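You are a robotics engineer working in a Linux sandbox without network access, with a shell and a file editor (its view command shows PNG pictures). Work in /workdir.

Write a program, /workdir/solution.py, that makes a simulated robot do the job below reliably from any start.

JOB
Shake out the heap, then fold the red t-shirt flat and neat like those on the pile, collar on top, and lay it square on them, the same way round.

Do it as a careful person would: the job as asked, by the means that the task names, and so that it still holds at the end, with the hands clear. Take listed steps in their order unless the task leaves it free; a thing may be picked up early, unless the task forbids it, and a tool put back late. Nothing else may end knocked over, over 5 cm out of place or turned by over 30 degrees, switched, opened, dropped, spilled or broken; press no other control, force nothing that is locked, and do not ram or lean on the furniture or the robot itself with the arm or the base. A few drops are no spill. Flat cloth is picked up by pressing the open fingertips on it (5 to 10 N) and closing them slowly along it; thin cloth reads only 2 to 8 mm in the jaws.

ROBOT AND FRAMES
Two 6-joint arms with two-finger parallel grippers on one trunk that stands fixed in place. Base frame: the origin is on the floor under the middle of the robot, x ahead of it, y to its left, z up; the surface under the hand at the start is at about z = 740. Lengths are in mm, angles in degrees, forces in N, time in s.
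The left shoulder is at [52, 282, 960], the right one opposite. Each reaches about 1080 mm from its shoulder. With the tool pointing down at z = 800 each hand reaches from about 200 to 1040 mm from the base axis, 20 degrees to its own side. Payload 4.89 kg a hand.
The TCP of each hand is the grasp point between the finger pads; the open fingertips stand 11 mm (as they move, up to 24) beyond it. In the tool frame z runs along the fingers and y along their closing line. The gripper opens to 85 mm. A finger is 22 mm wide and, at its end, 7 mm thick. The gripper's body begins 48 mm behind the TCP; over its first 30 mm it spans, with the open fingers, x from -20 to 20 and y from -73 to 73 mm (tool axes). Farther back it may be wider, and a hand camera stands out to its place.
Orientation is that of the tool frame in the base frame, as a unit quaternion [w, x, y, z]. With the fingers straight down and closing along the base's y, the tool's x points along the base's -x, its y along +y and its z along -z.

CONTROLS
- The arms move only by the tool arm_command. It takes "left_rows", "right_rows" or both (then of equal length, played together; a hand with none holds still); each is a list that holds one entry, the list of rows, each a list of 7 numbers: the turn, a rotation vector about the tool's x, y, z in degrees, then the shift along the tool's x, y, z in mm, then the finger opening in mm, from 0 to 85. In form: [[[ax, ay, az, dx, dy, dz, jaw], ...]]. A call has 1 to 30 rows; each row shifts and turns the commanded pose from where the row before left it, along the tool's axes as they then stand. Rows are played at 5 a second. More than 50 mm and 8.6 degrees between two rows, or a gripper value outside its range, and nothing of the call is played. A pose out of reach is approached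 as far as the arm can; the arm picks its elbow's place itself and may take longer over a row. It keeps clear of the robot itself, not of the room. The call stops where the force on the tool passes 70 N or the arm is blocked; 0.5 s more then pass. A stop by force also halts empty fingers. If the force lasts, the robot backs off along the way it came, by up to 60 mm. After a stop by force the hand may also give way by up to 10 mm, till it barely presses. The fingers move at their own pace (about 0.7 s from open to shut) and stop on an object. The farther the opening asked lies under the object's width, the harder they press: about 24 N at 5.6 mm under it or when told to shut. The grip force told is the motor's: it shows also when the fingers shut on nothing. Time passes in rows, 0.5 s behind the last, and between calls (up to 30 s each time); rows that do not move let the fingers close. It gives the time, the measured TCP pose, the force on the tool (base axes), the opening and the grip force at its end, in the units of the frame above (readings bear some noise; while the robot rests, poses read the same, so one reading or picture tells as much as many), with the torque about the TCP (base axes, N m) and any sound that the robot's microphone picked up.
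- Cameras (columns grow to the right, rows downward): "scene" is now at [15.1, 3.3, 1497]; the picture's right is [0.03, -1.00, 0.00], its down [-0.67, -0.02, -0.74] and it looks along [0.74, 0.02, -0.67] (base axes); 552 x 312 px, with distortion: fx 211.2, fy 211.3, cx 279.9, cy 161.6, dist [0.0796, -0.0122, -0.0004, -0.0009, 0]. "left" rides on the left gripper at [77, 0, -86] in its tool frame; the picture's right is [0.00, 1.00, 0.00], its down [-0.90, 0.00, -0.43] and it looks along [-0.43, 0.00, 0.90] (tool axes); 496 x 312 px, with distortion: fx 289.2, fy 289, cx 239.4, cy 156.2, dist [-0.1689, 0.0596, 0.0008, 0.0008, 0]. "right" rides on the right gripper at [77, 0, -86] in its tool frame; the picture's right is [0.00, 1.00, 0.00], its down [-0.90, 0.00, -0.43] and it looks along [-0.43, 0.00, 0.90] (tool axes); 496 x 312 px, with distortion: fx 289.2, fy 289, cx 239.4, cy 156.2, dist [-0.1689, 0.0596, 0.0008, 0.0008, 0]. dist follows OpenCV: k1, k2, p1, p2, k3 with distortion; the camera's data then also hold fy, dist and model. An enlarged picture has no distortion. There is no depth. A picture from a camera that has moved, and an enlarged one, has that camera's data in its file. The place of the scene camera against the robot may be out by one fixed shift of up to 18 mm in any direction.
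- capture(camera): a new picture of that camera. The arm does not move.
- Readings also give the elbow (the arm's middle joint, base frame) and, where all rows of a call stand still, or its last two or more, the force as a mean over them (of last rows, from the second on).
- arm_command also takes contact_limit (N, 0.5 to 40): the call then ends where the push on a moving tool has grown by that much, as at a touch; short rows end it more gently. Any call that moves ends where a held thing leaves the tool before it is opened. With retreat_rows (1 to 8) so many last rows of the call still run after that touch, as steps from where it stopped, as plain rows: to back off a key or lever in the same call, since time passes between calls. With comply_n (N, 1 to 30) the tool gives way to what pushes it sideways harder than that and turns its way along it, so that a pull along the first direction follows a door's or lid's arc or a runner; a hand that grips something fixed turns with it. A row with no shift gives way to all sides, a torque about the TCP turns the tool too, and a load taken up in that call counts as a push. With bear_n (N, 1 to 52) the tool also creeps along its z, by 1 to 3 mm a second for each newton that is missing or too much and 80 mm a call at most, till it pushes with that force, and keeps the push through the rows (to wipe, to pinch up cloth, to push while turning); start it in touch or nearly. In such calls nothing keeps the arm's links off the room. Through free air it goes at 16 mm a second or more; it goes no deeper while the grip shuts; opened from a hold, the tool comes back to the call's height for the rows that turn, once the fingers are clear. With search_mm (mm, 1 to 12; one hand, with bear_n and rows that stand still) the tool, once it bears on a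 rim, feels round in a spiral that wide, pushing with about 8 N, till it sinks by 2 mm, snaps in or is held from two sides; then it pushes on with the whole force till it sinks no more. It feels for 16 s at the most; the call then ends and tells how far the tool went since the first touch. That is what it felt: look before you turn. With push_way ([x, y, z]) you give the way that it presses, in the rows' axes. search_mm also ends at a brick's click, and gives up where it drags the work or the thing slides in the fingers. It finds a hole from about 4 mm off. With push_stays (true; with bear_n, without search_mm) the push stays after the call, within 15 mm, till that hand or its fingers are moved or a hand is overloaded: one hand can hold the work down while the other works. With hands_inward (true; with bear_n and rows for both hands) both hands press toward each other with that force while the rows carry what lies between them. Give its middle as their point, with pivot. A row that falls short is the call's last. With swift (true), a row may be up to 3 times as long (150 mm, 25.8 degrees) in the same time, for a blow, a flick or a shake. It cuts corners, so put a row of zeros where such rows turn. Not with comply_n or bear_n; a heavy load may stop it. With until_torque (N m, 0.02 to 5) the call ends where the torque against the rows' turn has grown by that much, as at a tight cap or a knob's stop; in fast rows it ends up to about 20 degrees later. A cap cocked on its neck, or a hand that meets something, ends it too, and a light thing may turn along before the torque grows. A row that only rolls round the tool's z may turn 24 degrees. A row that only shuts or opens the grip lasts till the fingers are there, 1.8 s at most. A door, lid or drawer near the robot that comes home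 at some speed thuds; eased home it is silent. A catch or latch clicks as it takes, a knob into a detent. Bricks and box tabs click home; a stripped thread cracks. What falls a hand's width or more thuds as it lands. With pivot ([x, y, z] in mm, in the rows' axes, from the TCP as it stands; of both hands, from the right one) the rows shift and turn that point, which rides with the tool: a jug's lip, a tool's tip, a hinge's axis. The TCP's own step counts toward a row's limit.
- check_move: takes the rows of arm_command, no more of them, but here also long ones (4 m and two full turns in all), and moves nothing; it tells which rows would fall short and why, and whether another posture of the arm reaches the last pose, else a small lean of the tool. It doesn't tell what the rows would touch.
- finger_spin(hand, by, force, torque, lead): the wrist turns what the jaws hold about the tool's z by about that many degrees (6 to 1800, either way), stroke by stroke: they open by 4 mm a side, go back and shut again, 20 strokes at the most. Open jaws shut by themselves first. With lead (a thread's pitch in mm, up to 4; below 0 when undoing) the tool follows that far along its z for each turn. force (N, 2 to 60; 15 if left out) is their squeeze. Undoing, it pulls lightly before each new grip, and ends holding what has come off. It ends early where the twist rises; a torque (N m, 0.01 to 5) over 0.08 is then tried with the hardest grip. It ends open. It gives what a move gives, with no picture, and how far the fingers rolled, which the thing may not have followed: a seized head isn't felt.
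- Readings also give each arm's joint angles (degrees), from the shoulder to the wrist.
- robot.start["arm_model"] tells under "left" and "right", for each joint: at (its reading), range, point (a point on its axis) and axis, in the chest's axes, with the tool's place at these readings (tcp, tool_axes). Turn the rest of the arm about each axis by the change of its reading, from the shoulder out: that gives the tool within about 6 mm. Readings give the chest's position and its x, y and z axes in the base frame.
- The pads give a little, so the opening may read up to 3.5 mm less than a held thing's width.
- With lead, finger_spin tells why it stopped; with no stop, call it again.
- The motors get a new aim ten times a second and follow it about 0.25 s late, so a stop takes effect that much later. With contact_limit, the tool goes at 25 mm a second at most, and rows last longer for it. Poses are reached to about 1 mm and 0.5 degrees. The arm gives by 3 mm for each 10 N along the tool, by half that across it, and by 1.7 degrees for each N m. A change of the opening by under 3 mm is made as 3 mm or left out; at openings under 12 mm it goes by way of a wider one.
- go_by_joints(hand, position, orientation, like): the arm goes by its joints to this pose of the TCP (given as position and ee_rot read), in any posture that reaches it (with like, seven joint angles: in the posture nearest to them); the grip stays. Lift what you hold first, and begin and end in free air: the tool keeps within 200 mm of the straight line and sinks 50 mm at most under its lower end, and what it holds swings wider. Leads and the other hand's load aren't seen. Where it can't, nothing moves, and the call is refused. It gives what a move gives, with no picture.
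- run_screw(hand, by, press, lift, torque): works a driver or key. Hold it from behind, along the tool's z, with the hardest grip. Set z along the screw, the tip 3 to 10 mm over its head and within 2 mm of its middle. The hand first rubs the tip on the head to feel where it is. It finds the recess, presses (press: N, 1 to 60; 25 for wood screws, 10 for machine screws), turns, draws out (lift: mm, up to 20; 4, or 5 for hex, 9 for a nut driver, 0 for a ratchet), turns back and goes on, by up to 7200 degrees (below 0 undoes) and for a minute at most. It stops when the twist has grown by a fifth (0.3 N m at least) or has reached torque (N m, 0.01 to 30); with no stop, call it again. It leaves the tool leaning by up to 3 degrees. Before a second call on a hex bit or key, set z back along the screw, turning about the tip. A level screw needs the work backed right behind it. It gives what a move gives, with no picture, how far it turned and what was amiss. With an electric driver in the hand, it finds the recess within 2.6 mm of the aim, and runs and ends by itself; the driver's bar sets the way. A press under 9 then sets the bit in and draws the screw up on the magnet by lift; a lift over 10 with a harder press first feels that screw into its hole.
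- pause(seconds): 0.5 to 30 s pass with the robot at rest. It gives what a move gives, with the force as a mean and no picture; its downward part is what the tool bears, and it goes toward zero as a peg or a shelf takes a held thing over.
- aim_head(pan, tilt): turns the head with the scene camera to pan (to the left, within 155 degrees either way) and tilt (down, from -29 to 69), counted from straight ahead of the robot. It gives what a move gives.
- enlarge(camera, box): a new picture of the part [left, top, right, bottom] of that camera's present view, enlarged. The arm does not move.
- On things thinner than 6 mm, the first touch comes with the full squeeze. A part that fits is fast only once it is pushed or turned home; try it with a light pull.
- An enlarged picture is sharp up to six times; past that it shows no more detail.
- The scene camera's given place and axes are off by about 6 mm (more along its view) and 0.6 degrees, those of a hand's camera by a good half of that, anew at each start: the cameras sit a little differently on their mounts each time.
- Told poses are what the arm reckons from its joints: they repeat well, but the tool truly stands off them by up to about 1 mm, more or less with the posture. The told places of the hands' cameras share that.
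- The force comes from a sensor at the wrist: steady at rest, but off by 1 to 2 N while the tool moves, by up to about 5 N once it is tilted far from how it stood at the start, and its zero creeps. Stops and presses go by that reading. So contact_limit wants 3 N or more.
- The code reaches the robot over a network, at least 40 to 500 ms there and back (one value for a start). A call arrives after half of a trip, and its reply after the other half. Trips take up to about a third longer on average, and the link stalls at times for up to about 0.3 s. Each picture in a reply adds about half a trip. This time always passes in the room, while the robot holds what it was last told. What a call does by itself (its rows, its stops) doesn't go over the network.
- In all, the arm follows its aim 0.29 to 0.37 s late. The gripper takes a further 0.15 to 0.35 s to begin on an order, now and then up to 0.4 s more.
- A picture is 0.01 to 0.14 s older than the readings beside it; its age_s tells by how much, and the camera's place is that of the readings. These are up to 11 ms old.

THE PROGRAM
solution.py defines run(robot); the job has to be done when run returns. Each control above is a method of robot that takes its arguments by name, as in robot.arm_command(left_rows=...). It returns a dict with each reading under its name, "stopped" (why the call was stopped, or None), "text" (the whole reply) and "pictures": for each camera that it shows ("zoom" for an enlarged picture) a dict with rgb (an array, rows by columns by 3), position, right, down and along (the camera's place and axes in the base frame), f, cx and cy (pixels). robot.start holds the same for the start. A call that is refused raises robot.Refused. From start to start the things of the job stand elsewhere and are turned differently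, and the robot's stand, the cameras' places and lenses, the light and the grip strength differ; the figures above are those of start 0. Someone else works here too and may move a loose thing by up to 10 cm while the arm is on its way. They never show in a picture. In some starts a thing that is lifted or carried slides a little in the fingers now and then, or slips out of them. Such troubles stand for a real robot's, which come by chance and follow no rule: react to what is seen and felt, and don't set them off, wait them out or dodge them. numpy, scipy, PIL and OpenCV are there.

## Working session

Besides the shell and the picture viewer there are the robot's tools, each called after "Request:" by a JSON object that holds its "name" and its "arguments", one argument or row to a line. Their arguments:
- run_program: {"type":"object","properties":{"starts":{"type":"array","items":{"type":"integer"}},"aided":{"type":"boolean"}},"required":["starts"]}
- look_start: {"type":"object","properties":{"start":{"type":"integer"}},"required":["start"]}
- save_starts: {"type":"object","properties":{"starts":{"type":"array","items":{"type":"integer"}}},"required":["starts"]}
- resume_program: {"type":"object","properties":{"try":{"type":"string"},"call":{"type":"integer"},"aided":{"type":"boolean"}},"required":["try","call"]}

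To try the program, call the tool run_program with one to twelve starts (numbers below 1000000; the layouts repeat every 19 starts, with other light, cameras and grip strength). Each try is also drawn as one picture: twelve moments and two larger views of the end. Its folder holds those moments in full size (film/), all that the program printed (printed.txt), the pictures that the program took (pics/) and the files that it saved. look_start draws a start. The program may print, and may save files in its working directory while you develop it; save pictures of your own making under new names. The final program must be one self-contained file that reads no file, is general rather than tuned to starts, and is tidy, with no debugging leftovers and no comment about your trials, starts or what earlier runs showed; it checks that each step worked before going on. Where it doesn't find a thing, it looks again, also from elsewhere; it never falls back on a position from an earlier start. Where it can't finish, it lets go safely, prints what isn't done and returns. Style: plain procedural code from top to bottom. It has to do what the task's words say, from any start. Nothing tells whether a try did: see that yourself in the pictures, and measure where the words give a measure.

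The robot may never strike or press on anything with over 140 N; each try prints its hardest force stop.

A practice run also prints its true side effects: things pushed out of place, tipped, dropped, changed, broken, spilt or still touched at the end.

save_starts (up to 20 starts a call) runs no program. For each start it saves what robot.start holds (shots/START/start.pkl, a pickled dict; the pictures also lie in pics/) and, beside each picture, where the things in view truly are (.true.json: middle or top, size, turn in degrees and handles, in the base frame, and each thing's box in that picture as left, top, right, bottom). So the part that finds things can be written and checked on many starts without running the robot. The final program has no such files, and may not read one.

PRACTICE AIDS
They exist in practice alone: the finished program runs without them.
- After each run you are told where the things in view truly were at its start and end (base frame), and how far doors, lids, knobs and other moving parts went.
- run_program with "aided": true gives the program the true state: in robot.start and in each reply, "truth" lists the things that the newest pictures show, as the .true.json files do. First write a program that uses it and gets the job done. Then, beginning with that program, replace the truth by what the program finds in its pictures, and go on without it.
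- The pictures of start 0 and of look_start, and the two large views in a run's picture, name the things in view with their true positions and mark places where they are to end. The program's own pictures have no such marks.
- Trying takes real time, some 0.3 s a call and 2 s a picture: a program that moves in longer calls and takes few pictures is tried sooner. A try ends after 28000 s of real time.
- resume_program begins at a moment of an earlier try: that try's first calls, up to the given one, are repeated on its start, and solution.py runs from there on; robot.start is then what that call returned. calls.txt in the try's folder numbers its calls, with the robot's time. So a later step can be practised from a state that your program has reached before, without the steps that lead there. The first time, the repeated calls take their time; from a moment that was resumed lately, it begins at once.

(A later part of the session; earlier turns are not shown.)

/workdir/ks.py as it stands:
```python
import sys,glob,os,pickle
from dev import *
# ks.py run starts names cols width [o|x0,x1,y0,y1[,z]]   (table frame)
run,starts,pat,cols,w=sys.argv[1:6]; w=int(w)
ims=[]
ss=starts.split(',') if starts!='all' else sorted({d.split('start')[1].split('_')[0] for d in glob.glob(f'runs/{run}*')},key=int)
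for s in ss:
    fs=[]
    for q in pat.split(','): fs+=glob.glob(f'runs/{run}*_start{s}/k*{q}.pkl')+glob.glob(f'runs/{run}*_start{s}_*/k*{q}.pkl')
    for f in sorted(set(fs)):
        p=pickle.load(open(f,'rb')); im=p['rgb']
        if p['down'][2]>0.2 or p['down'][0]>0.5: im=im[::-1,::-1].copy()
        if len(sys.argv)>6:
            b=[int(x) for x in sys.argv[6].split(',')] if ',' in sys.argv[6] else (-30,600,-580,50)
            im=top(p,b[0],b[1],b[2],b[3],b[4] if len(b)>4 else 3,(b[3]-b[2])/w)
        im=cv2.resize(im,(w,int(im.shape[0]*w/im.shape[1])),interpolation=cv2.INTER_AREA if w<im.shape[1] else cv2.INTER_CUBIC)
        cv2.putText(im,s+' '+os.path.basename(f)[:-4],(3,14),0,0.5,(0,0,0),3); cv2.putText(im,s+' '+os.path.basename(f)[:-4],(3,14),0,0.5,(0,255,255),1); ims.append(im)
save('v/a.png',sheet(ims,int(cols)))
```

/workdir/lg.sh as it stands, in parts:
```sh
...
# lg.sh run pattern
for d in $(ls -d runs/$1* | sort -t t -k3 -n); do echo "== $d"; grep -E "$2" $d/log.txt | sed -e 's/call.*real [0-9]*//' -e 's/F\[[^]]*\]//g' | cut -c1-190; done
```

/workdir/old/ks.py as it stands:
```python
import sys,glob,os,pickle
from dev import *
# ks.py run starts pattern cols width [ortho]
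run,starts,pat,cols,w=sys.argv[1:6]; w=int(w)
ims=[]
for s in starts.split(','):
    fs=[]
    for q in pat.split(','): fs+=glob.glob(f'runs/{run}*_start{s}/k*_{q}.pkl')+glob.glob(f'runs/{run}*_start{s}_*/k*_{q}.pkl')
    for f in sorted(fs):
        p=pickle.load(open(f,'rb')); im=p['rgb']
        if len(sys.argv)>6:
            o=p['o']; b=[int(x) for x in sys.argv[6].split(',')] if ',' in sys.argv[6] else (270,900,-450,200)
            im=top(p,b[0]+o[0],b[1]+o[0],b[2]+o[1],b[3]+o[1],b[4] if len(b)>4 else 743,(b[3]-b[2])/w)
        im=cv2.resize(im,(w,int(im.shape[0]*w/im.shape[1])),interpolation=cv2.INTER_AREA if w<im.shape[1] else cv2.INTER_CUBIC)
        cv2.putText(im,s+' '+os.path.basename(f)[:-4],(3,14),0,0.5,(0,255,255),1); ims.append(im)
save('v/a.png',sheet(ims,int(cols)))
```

View /workdir/v/a.png

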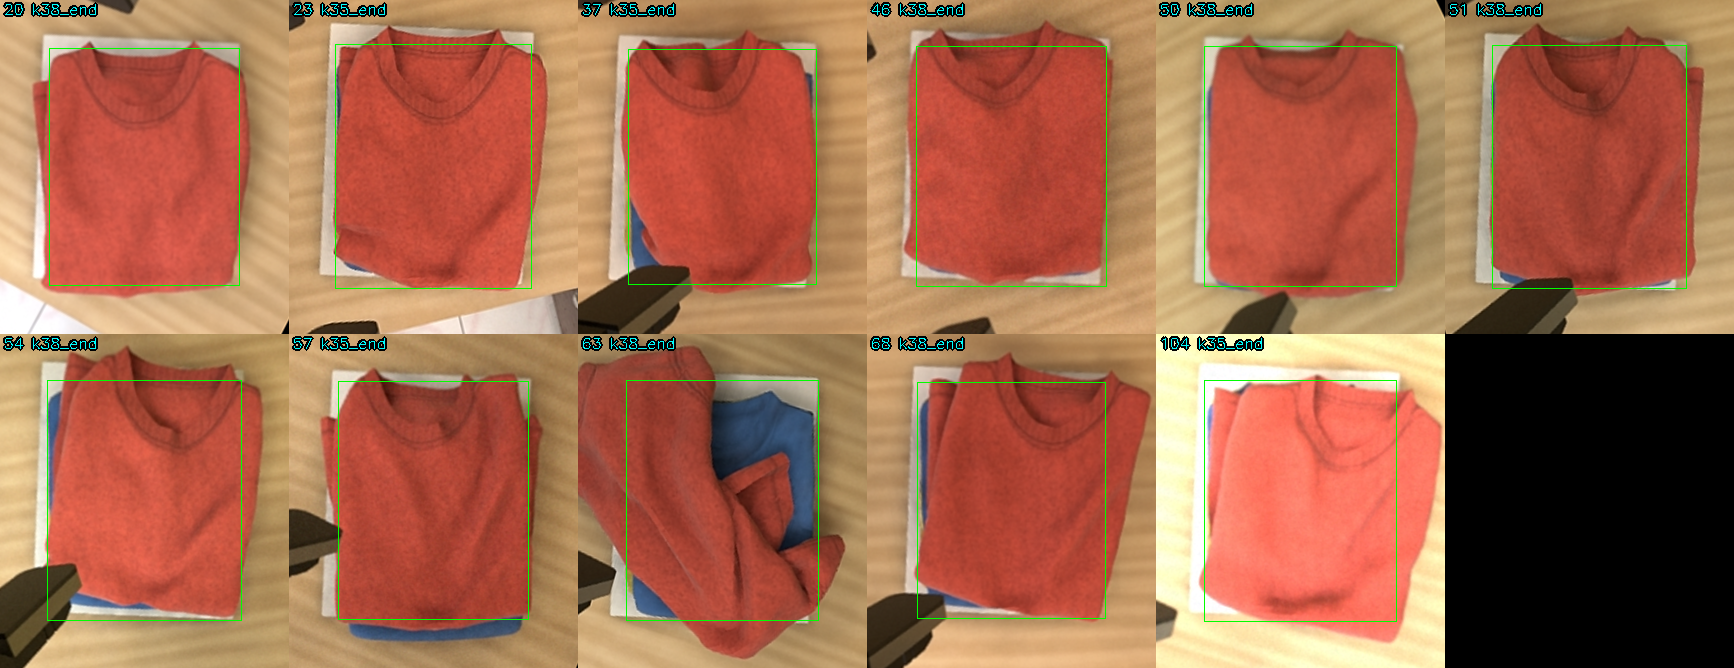

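```bash
cd /workdir && grep -v "  T " runs/025_start22/log.txt | tail -12 | cut -c1-260; tail -8 runs/025_start22/calls.txt; grep corner runs/025_start22/log.txt; grep -v "  T " runs/025_start63/log.txt | sed -n '/spread/,$p' | sed -e 's/call.*real [0-9]*//' -e 's/F\[[^]]*\]//g' | cut -c1-170 | tail -42; python ks.py 025 63 _over,_side,_half,_packet 7 270 -20,600,-540,40; mv v/a.png v/b.png; python ks.py 025 20,46,50,54,68,104,23,37,51,57 _packet,_tow,_low 8 240
```

```text
[234.5]   shift [-4.  0.] 0.011
[246.0] pinched call 98 real 1754 l [  34 -216    8  -79    5  -24] F[ 1.9 -0.4  7.6] gap 3.7 r [  59 -330    5  101    0    0] F[ 1.3 -0.9  5. ] gap 3.2
[251.3] laid call 99 real 1839 l [ 423 -136   13  -79   17   -2] F[-1.4  0.   3.5] gap 3.7 r [ 444 -252   15  101  -10   -2] F[-0.2 -1.2  0.5] gap 3.2
[257.7] halved call 102 real 1905 l [119 118 230 -79   0   0] F[-0.6  0.1 -0.5] gap 84.9 r [ 151 -234  501    0  -12    0] F[-0.1 -0.7 -0.1] gap 85.1
[257.7]   packet {'middle': array([ 356.2, -207.4]), 'length': 222.1, 'heading': 10.4, 'width': 177.7}
[262.3]   shift [-4.  6.] 0.013
[262.3]   shift [-4.  0.] 0.007
[270.7] pinched call 107 real 2009 l [ 240 -163   10  -80    4  -18] F[-0.6 -0.2  8.3] gap 7.1 r [ 264 -288    8  100    0    0] F[-0.6 -0.8  7.7] gap 7.6
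[277.8] laid call 108 real 2142 l [ 368 -190   16 -125   -8  -10] F[-0.9 -1.1  2.3] gap 6.9 r [ 292 -298   18   55    7   10] F[-0.3  0.8  0.9] gap 7.1
[280.3] stopped: stopped in row 4 (left hand): the arm was blocked; the commanded pose is now the measured one
[280.3]   !! the left forearm leant on something, up to 36 N
[280.3] GAVE UP the arm was stopped: stopped in row 4 (left hand): the arm was blocked; the commanded pose is now the measured one
106 265.7 s arm_command
107 270.7 s arm_command
108 277.8 s arm_command
109 280.3 s arm_command
110 282.2 s arm_command
111 283.9 s arm_command
112 285.7 s arm_command
113 287.6 s arm_command
[4.1] corner [310.  -8. 740.]
[154.8]   shift [-2.  0.] 0.006
[158.8] pinched  l [124 120 230 -80   0   0]  gap 84.7 r [  29 -122    2   10    0    0]  gap 2.4
[161.0] laid  l [124 120 230 -80   0   0]  gap 84.7 r [  48 -230   15   10   -4   20]  gap 2.4
[165.0]   collar moved [-2.4  1.2] 1.9
[165.0]   fold sleeve -1 right 184 -111
[167.6]   shift [-2.  2.] 0.009
[176.0] pinched  l [123 120 230 -80   0   0]  gap 84.7 r [ 386 -384    4   25    0    0]  gap 3.8
[178.7] laid  l [123 120 230 -80   0   0]  gap 84.7 r [ 367 -190   15   25    2  -20]  gap 3.8
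[182.9]   collar moved [-1.2 -1.8] 2.1
[182.9]   fold sleeve 1 right 195 -152
[185.2]   shift [-2.  0.] 0.009
[193.7] pinched  l [124 121 231 -80   0   0]  gap 84.7 r [279 -21   2  25   1   0]  gap 3.1
[196.4] laid  l [124 121 231 -80   0   0]  gap 84.7 r [ 331 -233   16   25   -5   19]  gap 3.1
[200.4]   collar moved [-2.8  4.9] 2.5
[200.4] strip  l [125 120 230 -80   0   0]  gap 84.7 r [ 150 -236  501    0  -12    0]  gap 85.0
[200.4]   edges [[83.0, 83.0, 87.0, 88.0, 86.0, 85.0, 85.0, 83.0], [86.0, 90.0, 92.0, 97.0, 98.0, 97.0, 92.0, 87.0]]
[200.4]   half left 83 -431
[200.4]   half right 87 -432
[203.8]   shift [-4.  2.] 0.002
[203.8]   shift [-2.  0.] 0.003
[213.7] pinched  l [  25 -209    7  -80    4  -24]  gap 3.1 r [  46 -323    4  100    0    0]  gap 4.9
[219.1] laid  l [ 417 -142   15  -80   26   -2]  gap 3.1 r [ 439 -254   14  100  -10   -2]  gap 3.8
[224.8] halved  l [122 119 228 -80   0   0]  gap 85.0 r [ 151 -236  501    0  -12    0]  gap 85.0
[224.8]   packet {'middle': array([ 331. , -201.8]), 'length': 223.1, 'heading': -7.6, 'width': 194.9}
[227.7]   shift [-2.  6.] 0.02
[227.7]   shift [-0. -6.] 0.001
[238.4] pinched  l [ 247 -116    6  -97   -2  -12]  gap 3.5 r [ 245 -268    9   82    0    0]  gap 5.9
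[245.0] laid  l [ 373 -181   16 -125   11  -19]  gap 3.5 r [ 285 -309   17   55    7   10]  gap 4.9
[255.4]   survey error [-0.5 -0.7]
[255.4]   notches [10.7  0.6]
[255.4] pile {'middle': array([ 289.4, -610.5]), 'length': 215.7, 'heading': 18.4, 'width': 172.6}
[261.1]   survey error [0.7 0.9]
[261.1]   turned {'middle': array([ 244.9, -226.3]), 'length': 275.7, 'heading': 170.9, 'width': 175.1}
[263.7]   shift [2. 2.] 0.006
[274.0] pinched  l [ 124  119  228 -125    0    0]  gap 84.7 r [ 365 -244    4   81    0    0]  gap 3.5
[286.7] laid  l [ 124  119  228 -125    0    0]  gap 84.7 r [ 175 -648   70  -72   38   12]  gap 3.1
[294.3]   survey error [0.1 2.9]
[294.3] end  l [ 125  119  228 -125    1    0]  gap 84.7 r [ 290 -571  281   90   10  -25]  gap 85.0
[294.3]       B {'centre': [594.0, -770.0, 779.0], 'size': [189.0, 229.0, 21.0], 'yaw': -72.0, 'tilt': 0, 'foot_top_z': [769.0, 790.0]}
[294.3]   on pile [[101.0, -94.0], [33.0, -21.0], [-9.0, 17.0]] [30. 34.]
[294.3]   seam 0.023 depth 42 aside -8
[294.3] DONE
```

View /workdir/v/b.png

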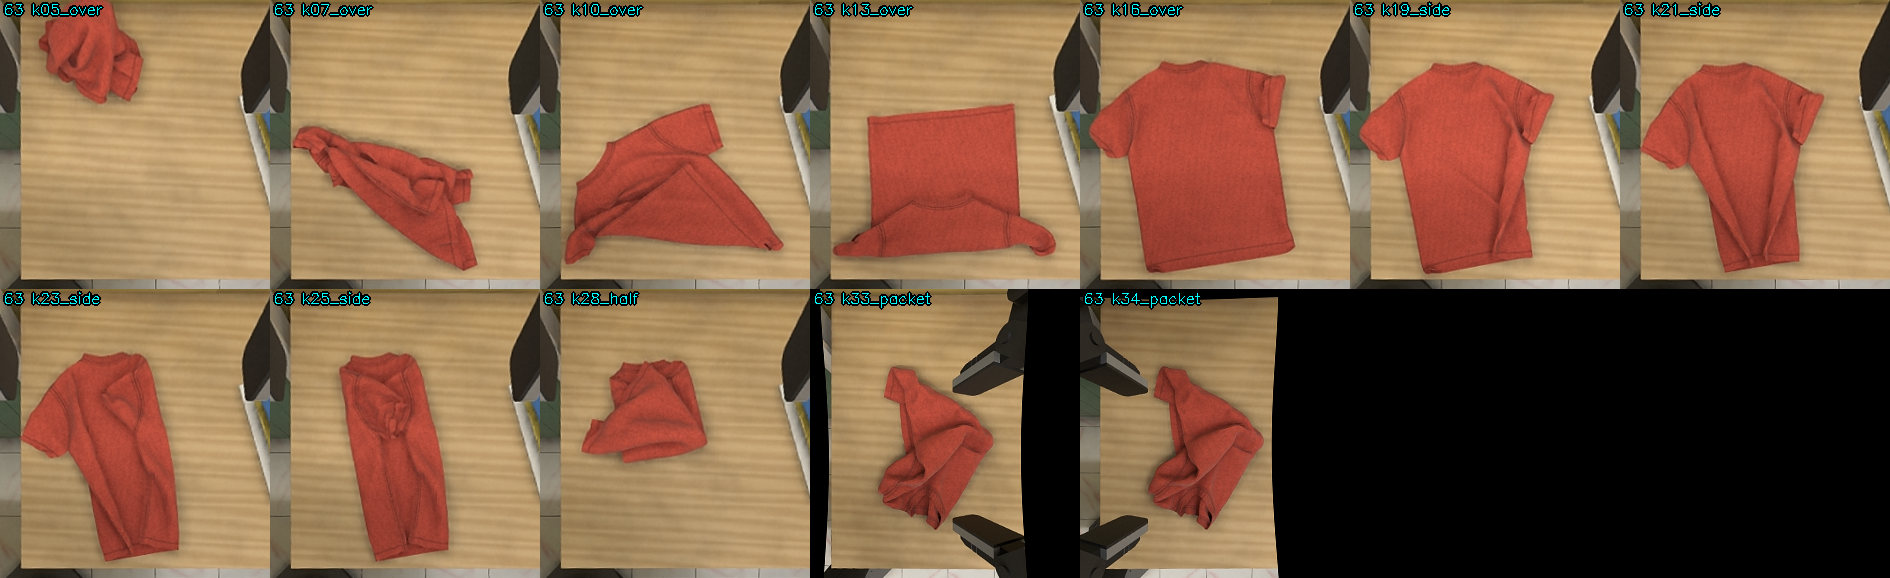

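View /workdir/v/a.png

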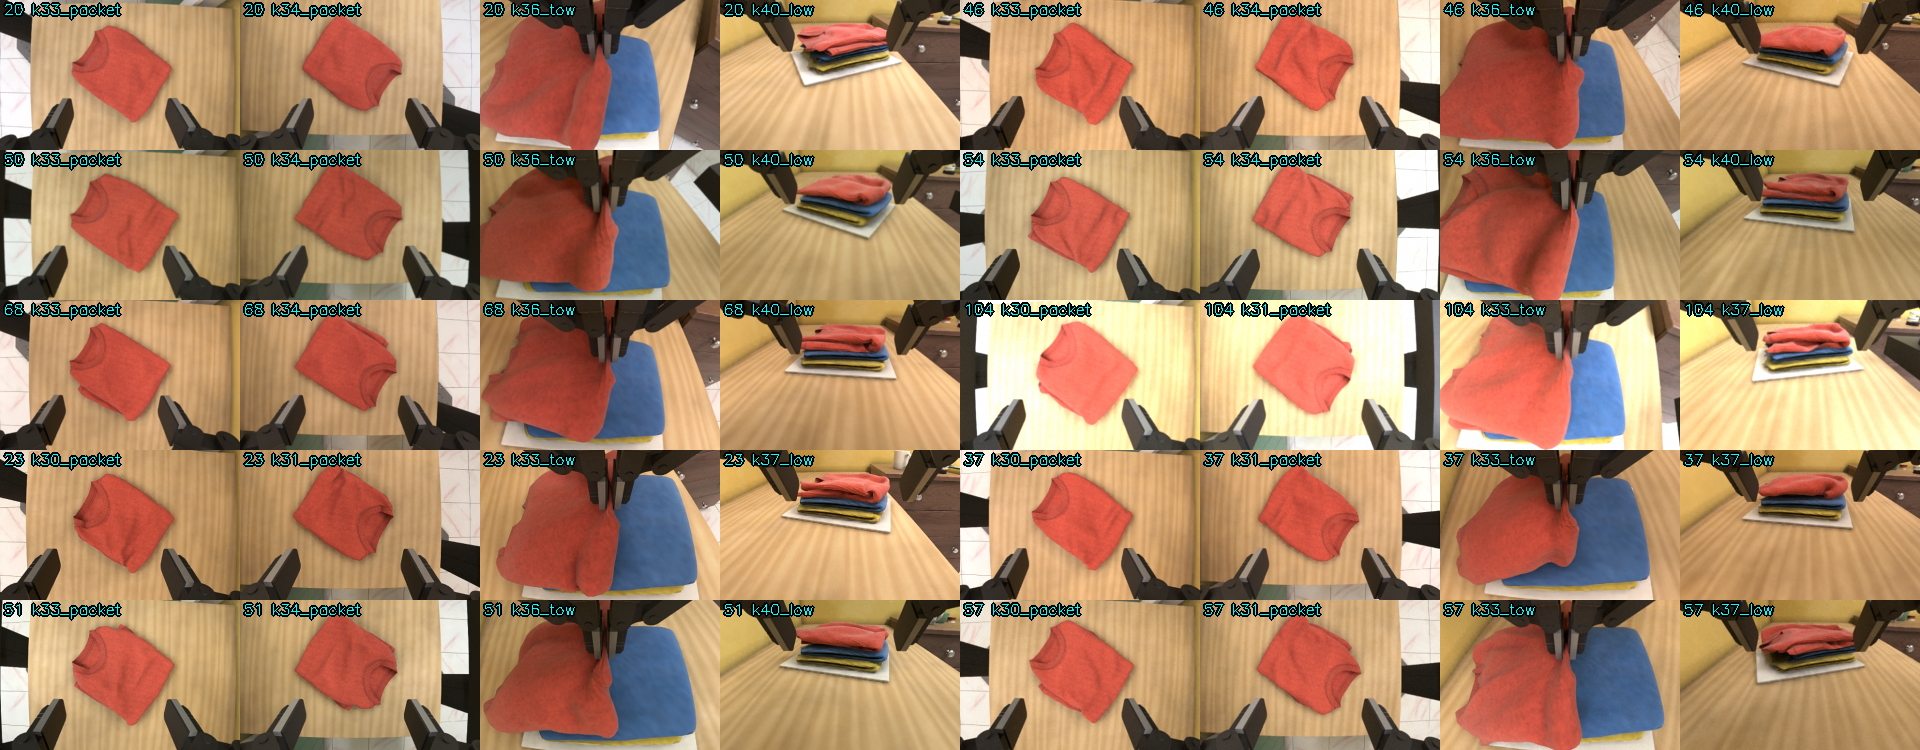

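View /workdir/runs/025_start22/film.png

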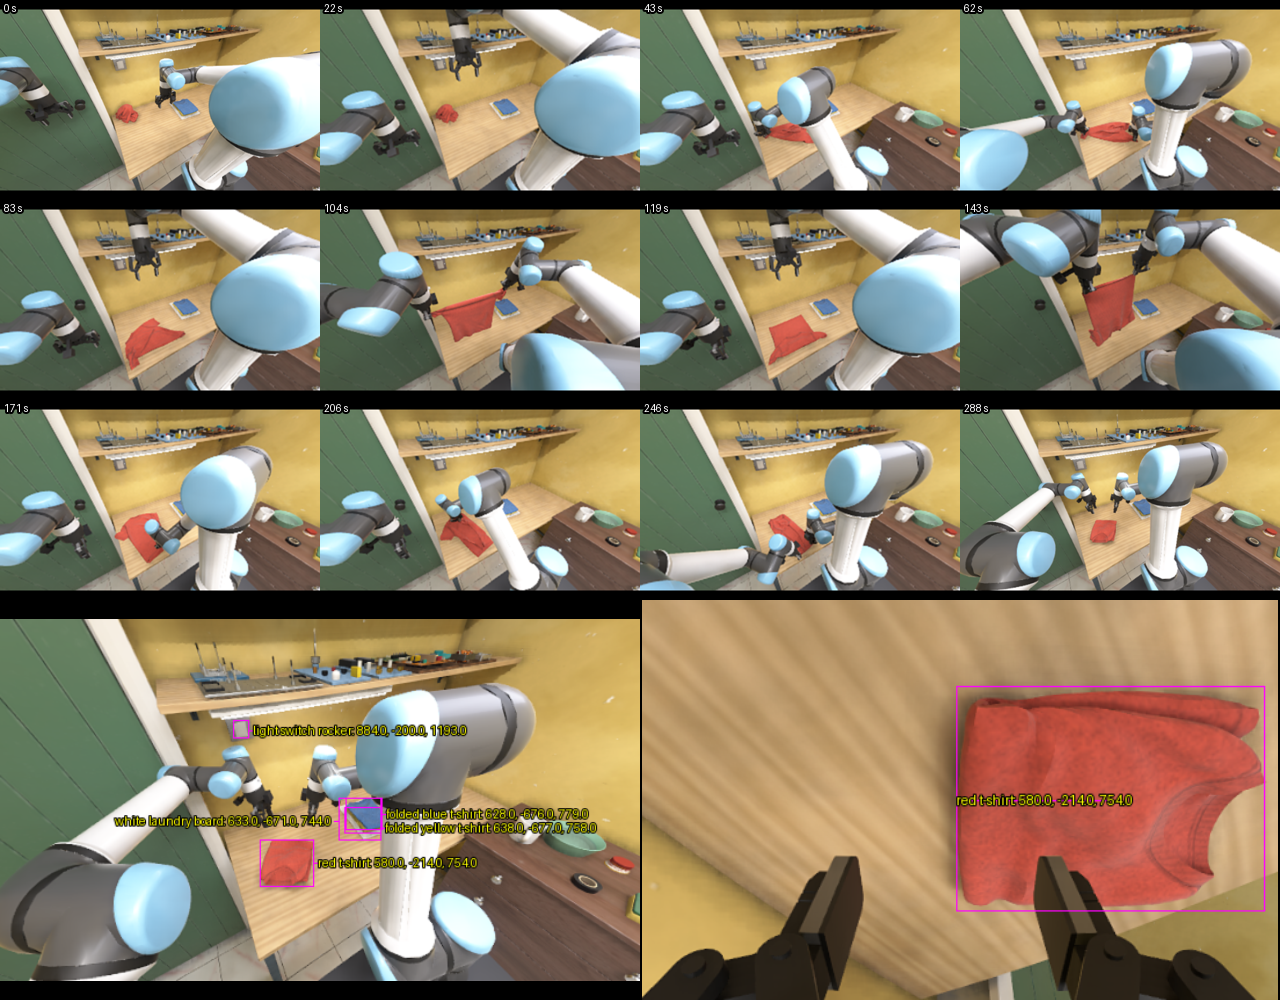

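```bash
cd /workdir && ls && wc -l src/*.py && cat src/a_motion.py
```

```text
build.py
dev.py
dry.py
dryx.py
endv.py
ev.sh
exp.sh
fake.py
ks.py
last.py
lg.sh
lib0.py
old
pics
runs
sh.py
shots
shv.py
solution.py
src
start0
v
  277 src/a_motion.py
  182 src/b_vision.py
  283 src/c_unfold.py
  204 src/d_fold.py
   43 src/dbg.py
   29 src/e_exp.py
   13 src/t_look.py
 1031 total
"""Shakes out the red t-shirt, folds it and lays it on the pile.

Places are in the table's frame: its origin is the near left corner of the top, its axes are the
base's. A hand's pose is [x, y, z, yaw, lean x, lean y, jaw]: the point where the shut fingertips
meet, the turn about the vertical, the way and angle by which the fingers lean, and the opening.
"""
import cv2
import numpy as np
from scipy.spatial.transform import Rotation

HANDS = ("left", "right")
SIDE = {"left": 1.0, "right": -1.0}
UP = np.array([0.0, 0.0, 1.0])
TABLE_HEIGHT = 740.0
TIP = 24.0

# What stands round the table, as boxes: low corner, high corner, distance to keep.
ROOM = [
    ((0, -1400, -40), (596, 0, 0), 6),  # table top
    ((596, -2000, -800), (900, 10, 1500), 20),  # wall
    ((296, -1400, 605), (596, 5, 900), 25),  # shelf
    ((314, -900, 565), (351, -85, 605), 20),  # lamp
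    ((466, -70, 500), (596, -46, 605), 10),  # left bracket
    ((466, -670, 500), (596, -645, 605), 10),  # right bracket
    ((574, -235, 410), (596, -145, 495), 15),  # light switch
    ((484, 10, -800), (900, 1000, 1500), 25),  # door and its frame
    ((411, 103, 250), (486, 161, 310), 25),  # door knob
]
# The hand as balls in the tool frame (x, y, z, radius), and the radii of the arm's balls.
HAND_BALLS = np.array([
    [0, 48, -63, 25], [0, -48, -63, 25], [0, 0, -90, 40], [0, 0, -140, 42], [0, 0, -190, 42],
    [0, 0, -262, 44], [77, 0, -90, 27], [-52, 0, -115, 27]], float)
RADII = np.r_[HAND_BALLS[:, 3], [44, 44, 44, 46, 44, 44, 46, 58, 58]]
ARM_GAPS = np.float32(np.r_[RADII, 62, 54, 54, 54] + np.r_[[6] * 3, [16] * 3, 6, 6, [16] * 13])
TILTS = np.array([(x, y) for x in range(-72, 73, 9) for y in range(-72, 73, 9)
                  if np.hypot(x, y) <= 72], float)

world = {}


class Setback(Exception):
    """A step didn't work; the hands let go and the program looks again."""


# ---------------------------------------------------------------- geometry

def unit(angle):
    return np.array([np.cos(np.radians(angle)), np.sin(np.radians(angle))])


def bearing(way):
    return np.degrees(np.arctan2(way[1], way[0]))


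def wrap(angle):
    return (angle + 180) % 360 - 180


def length(vectors):
    return np.linalg.norm(vectors, axis=-1)


def into(frame, points):
    """How far the points lie along the frame's heading and to the left of it."""
    return (points - frame["middle"]) @ unit(frame["heading"]), (points - frame["middle"]) @ unit(frame["heading"] + 90)


def out_of(frame, along, side):
    return frame["middle"] + along * unit(frame["heading"]) + side * unit(frame["heading"] + 90)


def orientation(poses):
    poses = np.reshape(poses, (-1, 7))
    zero = np.zeros(len(poses))
    tilt = Rotation.from_rotvec(np.c_[poses[:, 5], -poses[:, 4], zero], degrees=True)
    turn = Rotation.from_rotvec(np.c_[zero, zero, poses[:, 3]], degrees=True)
    return tilt * turn * Rotation.from_quat([0, 1, 0, 0])


def pose_of(hand):
    w, x, y, z = world["reading"][hand + "_ee_rot"]
    axes = Rotation.from_quat([x, y, z, w])
    along = axes.apply(UP)
    lean = unit(bearing(along)) * np.degrees(np.arccos(np.clip(-along[2], -1, 1)))
    upright = Rotation.from_rotvec([-lean[1], lean[0], 0], degrees=True) * axes
    tip = world["reading"][hand + "_position"] + along * TIP - world["corner"]
    return np.r_[tip, bearing(upright.apply([-1, 0, 0])), lean, world["jaw"][hand]]


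def changed(pose, at=None, by=None, yaw=None, lean=None, jaw=None):
    pose = pose.copy()
    if at is not None:
        pose[:len(at)] = at
    if by is not None:
        pose[:len(by)] += by
    if yaw is not None:
        pose[3] = yaw
    if lean is not None:
        pose[4:6] = lean
    if jaw is not None:
        pose[6] = jaw
    return pose


def shoulder(hand):
    return np.array([60.0, 420.0 * SIDE[hand], 960.0]) - world["corner"]


def arm_shape(hand, poses):
    """The middles of the balls that cover hand and arm, and by how much each pose is out of reach."""
    flat = np.reshape(poses, (-1, 7))
    axes = orientation(flat).as_matrix()
    along = axes[:, :, 2]
    tcp = flat[:, :3] - TIP * along
    wrist = tcp - 242 * along
    base = shoulder(hand)
    span = length((wrist - base)[:, :2])
    pan = np.arctan2(*(wrist - base).T[1::-1]) + SIDE[hand] * np.arcsin(133 / np.maximum(span, 134))
    ahead = np.c_[np.cos(pan), np.sin(pan), 0 * pan]
    aside = np.cross(UP, ahead)
    link = np.cross(along, aside)
    bend = np.maximum(length(link), 1e-6)
    link /= bend[:, None]
    knuckle = wrist - 100 * link
    cuff = knuckle + SIDE[hand] * 133 * aside
    out, rise = ((cuff - base) * ahead).sum(1), (cuff - base)[:, 2]
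    stretch = np.hypot(out, rise)
    lift = np.arctan2(rise, out) + np.arccos(np.clip((26961 + stretch ** 2) / (850 * stretch), -1, 1))
    elbow = base + 425 * (np.cos(lift)[:, None] * ahead + np.sin(lift)[:, None] * UP)
    roll = np.degrees(np.arccos(np.clip(-(axes[:, :, 0] * link).sum(1), -1, 1)))
    short = np.max([stretch - 795, 170 - stretch, 120 - out, 150 * (0.45 - bend), 3 * (roll - 165),
                    3 * (-SIDE[hand] * np.degrees(pan) - 66)], 0)
    arm = [wrist, knuckle, (knuckle + cuff) / 2] + [cuff + (elbow - cuff) * t for t in (0, 0.2, 0.45, 0.7, 1)]
    arm += [base + (elbow - base) * t - SIDE[hand] * offset * aside
            for t, offset in ((1, 147), (0, 158), (0.22, 138), (0.45, 138), (0.7, 138))]
    balls = np.concatenate([tcp[:, None] + np.einsum("nij,bj->nbi", axes, HAND_BALLS[:, :3]),
                            np.stack(arm, 1)], 1).astype(np.float32)
    shape = np.shape(poses)[:-1]
    return balls.reshape(shape + (-1, 3)), short.reshape(shape)


def trouble(hand, poses, other=None):
    """By how many mm each pose is out of reach or too near to the room, its own shoulder or the other arm."""
    balls, worst = arm_shape(hand, poses)
    own = length(balls[..., 4:9, None, :] - balls[..., None, 17:20, :]).min(-1)
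    worst = np.maximum(worst, (RADII[4:9] + 105 - own).max(-1))
    outer = balls[..., :len(RADII), :]
    lowest, highest = outer.reshape(-1, 3).min(0) - 90, outer.reshape(-1, 3).max(0) + 90
    for low, high, keep in world["boxes"]:
        if (lowest < high).all() and (highest > low).all():
            gaps = length(outer - np.clip(outer, np.float32(low), np.float32(high)))
            worst = np.maximum(worst, (RADII + keep - gaps).max(-1))
    if other is not None:
        others = arm_shape("right" if hand == "left" else "left", other)[0]
        squares = ((balls ** 2).sum(-1)[..., None] + (others ** 2).sum(-1)[..., None, :]
                   - 2 * balls @ np.swapaxes(others, -1, -2))
        gaps = (np.sqrt(np.maximum(squares, 0)) - ARM_GAPS).min(-1)
        worst = np.maximum(worst, (ARM_GAPS - gaps).max(-1))
    return np.maximum(worst, 0)


def lean_clear(hand, path, other, count):
    """Picks a lean at so many places of the path, keeping trouble, leans and their changes small."""
    knots = np.unique(np.linspace(0, len(path) - 1, count).round().astype(int))
    tries = np.repeat(path[knots, None], len(TILTS), 1)
    tries[..., 4:6] += TILTS
    bad = trouble(hand, tries, other[knots, None])
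    away = (length(TILTS) / 30) ** 2
    cost = away + 3 * (bad > 0) + (bad / 3) ** 2
    cost[-1] += 4 * away
    jump = 0.5 * (length(TILTS[:, None] - TILTS) / 9) ** 2
    total, links = np.where(away == 0, 0, np.inf), []
    for row, apart in zip(cost[1:], np.diff(knots)):
        sums = total + jump / apart
        links.append(sums.argmin(1))
        total = sums.min(1) + row
    picks = [total.argmin()]
    for link in links[::-1]:
        picks.insert(0, link[picks[0]])
    path = path.copy()
    for axis in (0, 1):
        path[:, 4 + axis] += np.interp(np.arange(len(path)), knots, TILTS[picks, axis])
    return path


def clear_path(hand, path, other):
    """The same way for the fingertips, with the hand leaning aside where the arm needs that."""
    if not trouble(hand, path[1:], other[1:]).any():
        return path
    smooth = lean_clear(hand, path, other, max(10, len(path) // 2))
    return smooth if trouble(hand, smooth[1:], other[1:]).max() < 6 else lean_clear(hand, path, other, len(path))


# ---------------------------------------------------------------- motion

def ask(control, **arguments):
    try:
        return getattr(world["robot"], control)(**arguments)
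    except world["robot"].Refused as refusal:
        raise Setback("the robot refused a call: %s" % refusal)


def command(**arguments):
    world["reading"] = reading = ask("arm_command", **arguments)
    note(reading)  #D
    return reading


def turns_and_shifts(path):
    axes = orientation(path)
    tcp = path[:, :3] - TIP * axes.apply(UP)
    return (axes[:-1].inv() * axes[1:]).as_rotvec(degrees=True), axes[:-1].inv().apply(np.diff(tcp, axis=0))


def rows_needed(path, step):
    turns, shifts = turns_and_shifts(path)
    return np.ceil(np.maximum(length(turns) / (step / 6), length(shifts) / step) - 1e-6).clip(1).astype(int)


def divided(path, counts):
    parts = [np.linspace(a, b, n + 1)[1:] for a, b, n in zip(path, path[1:], counts)]
    return np.concatenate([path[:1]] + parts)


def move(*legs, step=48.0, **options):
    """Moves through the legs. A leg tells for each hand what changes; it may set "rows" or "step"."""
    hands = [hand for hand in HANDS if any(hand in leg for leg in legs)]
    paths = {hand: [pose_of(hand)] for hand in HANDS}
    counts = []
    for leg in legs:
        for hand in HANDS:
            paths[hand].append(changed(paths[hand][-1], **leg.get(hand, {})))
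        counts.append(max([leg.get("rows", 1)] + [
            rows_needed(np.array(paths[hand][-2:]), leg.get("step", step))[0] for hand in hands]))
    paths = {hand: divided(np.array(paths[hand]), counts) for hand in HANDS}
    if world["boxes"]:
        pairs = [(hand, other) for hand in hands for other in HANDS if other != hand]
        for hand, other in pairs:
            paths[hand] = clear_path(hand, paths[hand], paths[other])
        for hand, other in pairs:
            bad = trouble(hand, paths[hand], paths[other])
            tight(hand, paths[hand], bad)  #D
            if bad.max() > max(15, bad[0] + 3):
                raise Setback("no clear way for the %s hand" % hand)
    if max(leg.get("step", step) for leg in legs) > 50:
        options["swift"] = True
    limit = 148 if options.get("swift") else 49
    counts = np.max([rows_needed(paths[hand], limit) for hand in hands], 0)
    rows = {}
    for hand in hands:
        path = divided(paths[hand], counts)
        rows[hand] = np.c_[(*turns_and_shifts(path), path[1:, 6].clip(0, 85))]
    for first in range(0, counts.sum(), 30):
        reading = command(**{hand + "_rows": [rows[hand][first:first + 30].tolist()] for hand in hands}, **options)
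        for hand in hands:
            world["jaw"][hand] = rows[hand][first:first + 30][-1, 6]
        if reading["stopped"]:
            if "contact_limit" in options:
                break
            raise Setback("the arm was stopped: %s" % reading["stopped"])
    if not {"contact_limit", "bear_n"} & set(options):
        for hand in hands:
            if length((pose_of(hand) - paths[hand][-1])[:3]) > 18:
                raise Setback("the %s hand didn't get to its place" % hand)


def each(hands, **change):
    return {hand: change for hand in hands}


def right_to(at, z, **change):
    return {"right": dict(at=[*at, z], **change)}


def gap(hand):
    return world["reading"][hand + "_finger_gap"]
```

```bash
cd /workdir && cat src/b_vision.py
```

```text
# ---------------------------------------------------------------- seeing

CELL = 2.0
PILE_TOP = 44.0
PACKET = 20.0
PACKET_TOP = 66.0
TABLE_GRID = np.stack(np.meshgrid(np.arange(-60, 620, CELL), np.arange(-1150, 60, CELL), indexing="ij"), -1)


def take_picture(camera, box=None):
    if box is None:
        reply = ask("capture", camera=camera)
    else:
        reply = ask("enlarge", camera=camera, box=[int(side) for side in box])
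    picture = dict(reply["pictures"][camera if box is None else "zoom"])
    picture["position"] = picture["position"] - world["corner"]
    seen(reply, picture)  #D
    return picture


def project(picture, places, z):
    offset = np.concatenate([places, np.full(np.shape(places)[:-1] + (1,), z)], -1) - picture["position"]
    depth = np.maximum(offset @ picture["along"], 1e-3)
    x, y = offset @ picture["right"] / depth, offset @ picture["down"] / depth
    k1, k2, p1, p2, _ = picture.get("dist", np.zeros(5))
    square = np.minimum(x * x + y * y, 2.0)
    gain = 1 + k1 * square + k2 * square ** 2
    x, y = (x * gain + 2 * p1 * x * y + p2 * (square + 2 * x * x),
            y * gain + 2 * p2 * x * y + p1 * (square + 2 * y * y))
    return np.stack([picture["f"] * x + picture["cx"], picture.get("fy", picture["f"]) * y + picture["cy"]], -1)


def top_view(picture, grid, z=3.0):
    """The logarithm of the colour at each place of the grid; black where the picture doesn't reach."""
    pixels = project(picture, grid, z).clip(-9, 9999).astype(np.float32)
    colour = cv2.GaussianBlur(picture["rgb"].astype(np.float32), (0, 0), 0.7)
    return np.log(cv2.remap(colour, pixels[..., 0], pixels[..., 1], cv2.INTER_LINEAR) + 6)


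def patch(middle, heading, along, across, cell=CELL):
    """A grid round the middle; its first index runs along the heading, its second to the left."""
    a, b = np.meshgrid(np.arange(-along, along + 0.1, cell), np.arange(-across, across + 0.1, cell), indexing="ij")
    return middle + a[..., None] * unit(heading) + b[..., None] * unit(heading + 90)


def largest(mask):
    mask = cv2.morphologyEx(mask.astype(np.uint8), cv2.MORPH_OPEN, np.ones((3, 3), np.uint8))
    outlines = cv2.findContours(mask, cv2.RETR_EXTERNAL, cv2.CHAIN_APPROX_NONE)[0]
    filled = np.zeros_like(mask)
    if outlines:
        cv2.drawContours(filled, [max(outlines, key=cv2.contourArea)], 0, 1, -1)
    return filled > 0


def red(view):
    """Splits red from the rest at a level that follows the picture's colour cast."""
    redness = view[..., 0] - view[..., 1]
    values = redness[(view[..., 0] > 4.2) & (redness > -0.1)]
    level = 0.52
    for _ in range(3):
        if min((values > level).sum(), (values < level).sum()) > 50:
            level = max(0.4, (np.median(values[values > level]) + np.median(values[values < level])) / 2)
    return (redness > level) & (view[..., 0] > 3.4)


def blue(view):
    return (view[..., 2] - view[..., 0] > 0.3) & (view[..., 2] > 4.0)


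def outline_of(mask, grid=TABLE_GRID):
    if mask.sum() < 1000:
        raise Setback("the shirt isn't where it was expected")
    outline = max(cv2.findContours(mask.astype(np.uint8), cv2.RETR_EXTERNAL, cv2.CHAIN_APPROX_NONE)[0], key=len)
    return grid[outline[:, 0, 1], outline[:, 0, 0]]


def table_corner(picture):
    """Where the warm, bright top ends toward the robot and to the left, or None."""
    xs, ys = np.arange(150, 620, CELL), np.arange(-450, 330, CELL)
    view = top_view(picture, np.stack(np.meshgrid(xs, ys, indexing="ij"), -1), 0.0)
    warmth = np.where(view[..., 0] > 2, view[..., 0] - view[..., 2] + 0.3 * view.mean(-1).clip(4.5, None), np.nan)
    rise = np.nan_to_num(cv2.filter2D(warmth, -1, np.array([[-1.0]] * 5 + [[0.0]] + [[1.0]] * 5) / 5))
    fall = np.nan_to_num(cv2.filter2D(warmth, -1, np.array([[1.0] * 5 + [0.0] + [-1.0] * 5]) / 5))
    fronts = np.median(rise[:150, 60:140], 1)
    near = fronts.argmax()
    sides = np.median(fall[near + 10:near + 80, 100:], 0)
    if min(fronts.max(), sides.max()) < 0.1:
        return None
    return np.array([xs[near], ys[sides.argmax() + 100], TABLE_HEIGHT])


def find_table():
    world.update(corner=TABLE_HEIGHT * UP, boxes=[])
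    move({"left": dict(at=[400, max(pose_of("left")[1], 250)]),
          "right": dict(at=[380, min(pose_of("right")[1], -120)])}, step=70)
    for y in (-120, -240, -20):
        move({"right": dict(at=[350, y, 500], yaw=0, lean=[-8, 0], jaw=85)}, step=70)
        corner = table_corner(take_picture("right"))
        if corner is not None:
            chest = (np.array([-200, -520, 0]) - corner, np.array([120, 520, 950]) - corner, 0)
            world.update(corner=corner, boxes=ROOM + [chest])
            log("corner", corner)  #D
            return
    raise Setback("the table's edges weren't found")


def left_aside():
    return dict(at=[430 - world["corner"][0], min(330 - world["corner"][1], 120), 230], lean=[0, 0], jaw=85)


def look_at_table(y=-235):
    """Takes the hands out of the way and gives the picture and the shirt's shape on TABLE_GRID."""
    left, right = pose_of("left"), pose_of("right")
    legs = [{"left": left_aside(), "right": dict(at=[150, y, 500], yaw=0, lean=[-12, 0], jaw=85)}]
    if min(left[2], right[2]) < 150 or right[0] > 200:
        legs.insert(0, {"left": dict(at=[min(left[0], 250), min(left[1] + 80, 120), max(left[2], 170)]),
                        "right": dict(at=[min(right[0], 180), right[1], max(right[2], 220)], yaw=right[3] * 0.6)})
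    move(*legs, step=85)
    picture = take_picture("right")
    return picture, largest(red(top_view(picture, TABLE_GRID)))


def find_shirt():
    for y in (-235, -620, -900):
        picture, shirt = look_at_table(y)
        if shirt.sum() > 1000 and abs(TABLE_GRID[shirt][:, 1].mean() - y) < 270:
            return picture, shirt
    raise Setback("the red shirt isn't seen on the table")


def rectangle_of(outline, heading):
    """Middle, heading, length and width of a folded shirt that lies about along this heading."""
    frame = dict(middle=outline.mean(0), heading=heading)
    for _ in range(3):
        along, side = into(frame, outline)
        edges = [(np.abs(along) < 70) & (side * sign > 40) for sign in (1, -1)]
        if min(edge.sum() for edge in edges) < 20:
            raise Setback("a folded shirt isn't of the right shape")
        lines = [np.polyfit(along[edge], side[edge], 1) for edge in edges]
        slope, shift = np.mean(lines, 0)
        frame = dict(middle=out_of(frame, (along.max() + along.min()) / 2, shift), length=np.ptp(along),
                     heading=wrap(frame["heading"] + np.degrees(np.arctan(slope))), width=lines[0][1] - lines[1][1])
    return frame


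def survey(colour, place, z):
    """Picture and outline of a folded shirt from above; two looks from opposite sides cancel the camera's error."""
    middles = []
    for yaw in sorted((90, -90), key=lambda yaw: abs(yaw - pose_of("right")[3])):
        move(right_to(place + 40 * unit(yaw), z + 215, yaw=yaw, lean=-25 * unit(yaw), jaw=85), step=85)
        picture, grid = take_picture("right"), patch(place, 0, 220, 200)
        shape = largest(colour(top_view(picture, grid, z)))
        outline = outline_of(shape, grid)
        middles.append(grid[shape].mean(0))
    error = (middles[1] - middles[0]) / 2
    log("  survey error", error)  #D
    if length(error) > 14:
        raise Setback("the two looks don't agree")
    picture["position"][:2] -= error
    return picture, outline - error


def find_pile():
    """Looks along the table for the pile and gives the place of its top shirt."""
    for y in (-680, -880, -480):
        move(right_to([130, y], 400, yaw=0, lean=[-8, 0], jaw=85), step=85)
        top = largest(blue(top_view(take_picture("right"), TABLE_GRID, PILE_TOP)))
        if top.sum() > 5000:
            return TABLE_GRID[top].mean(0)
    raise Setback("the pile wasn't found")


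def measure_pile(place):
    """The frame of the pile's top shirt; the notch of its collar gives the way round."""
    outline = survey(blue, place, PILE_TOP)[1]
    _, sides, angle = cv2.minAreaRect(outline.astype(np.float32))
    pile = rectangle_of(outline, angle + 90 * (sides[1] > sides[0]))
    along, side = into(pile, outline)
    notches = [(along * end).max() - np.median((along * end)[(np.abs(side) < 18) & (along * end > 0)]) for end in (1, -1)]
    log("  notches", np.round(notches, 1))  #D
    return dict(pile, heading=wrap(pile["heading"] + 180 * (notches[1] > notches[0])))
```

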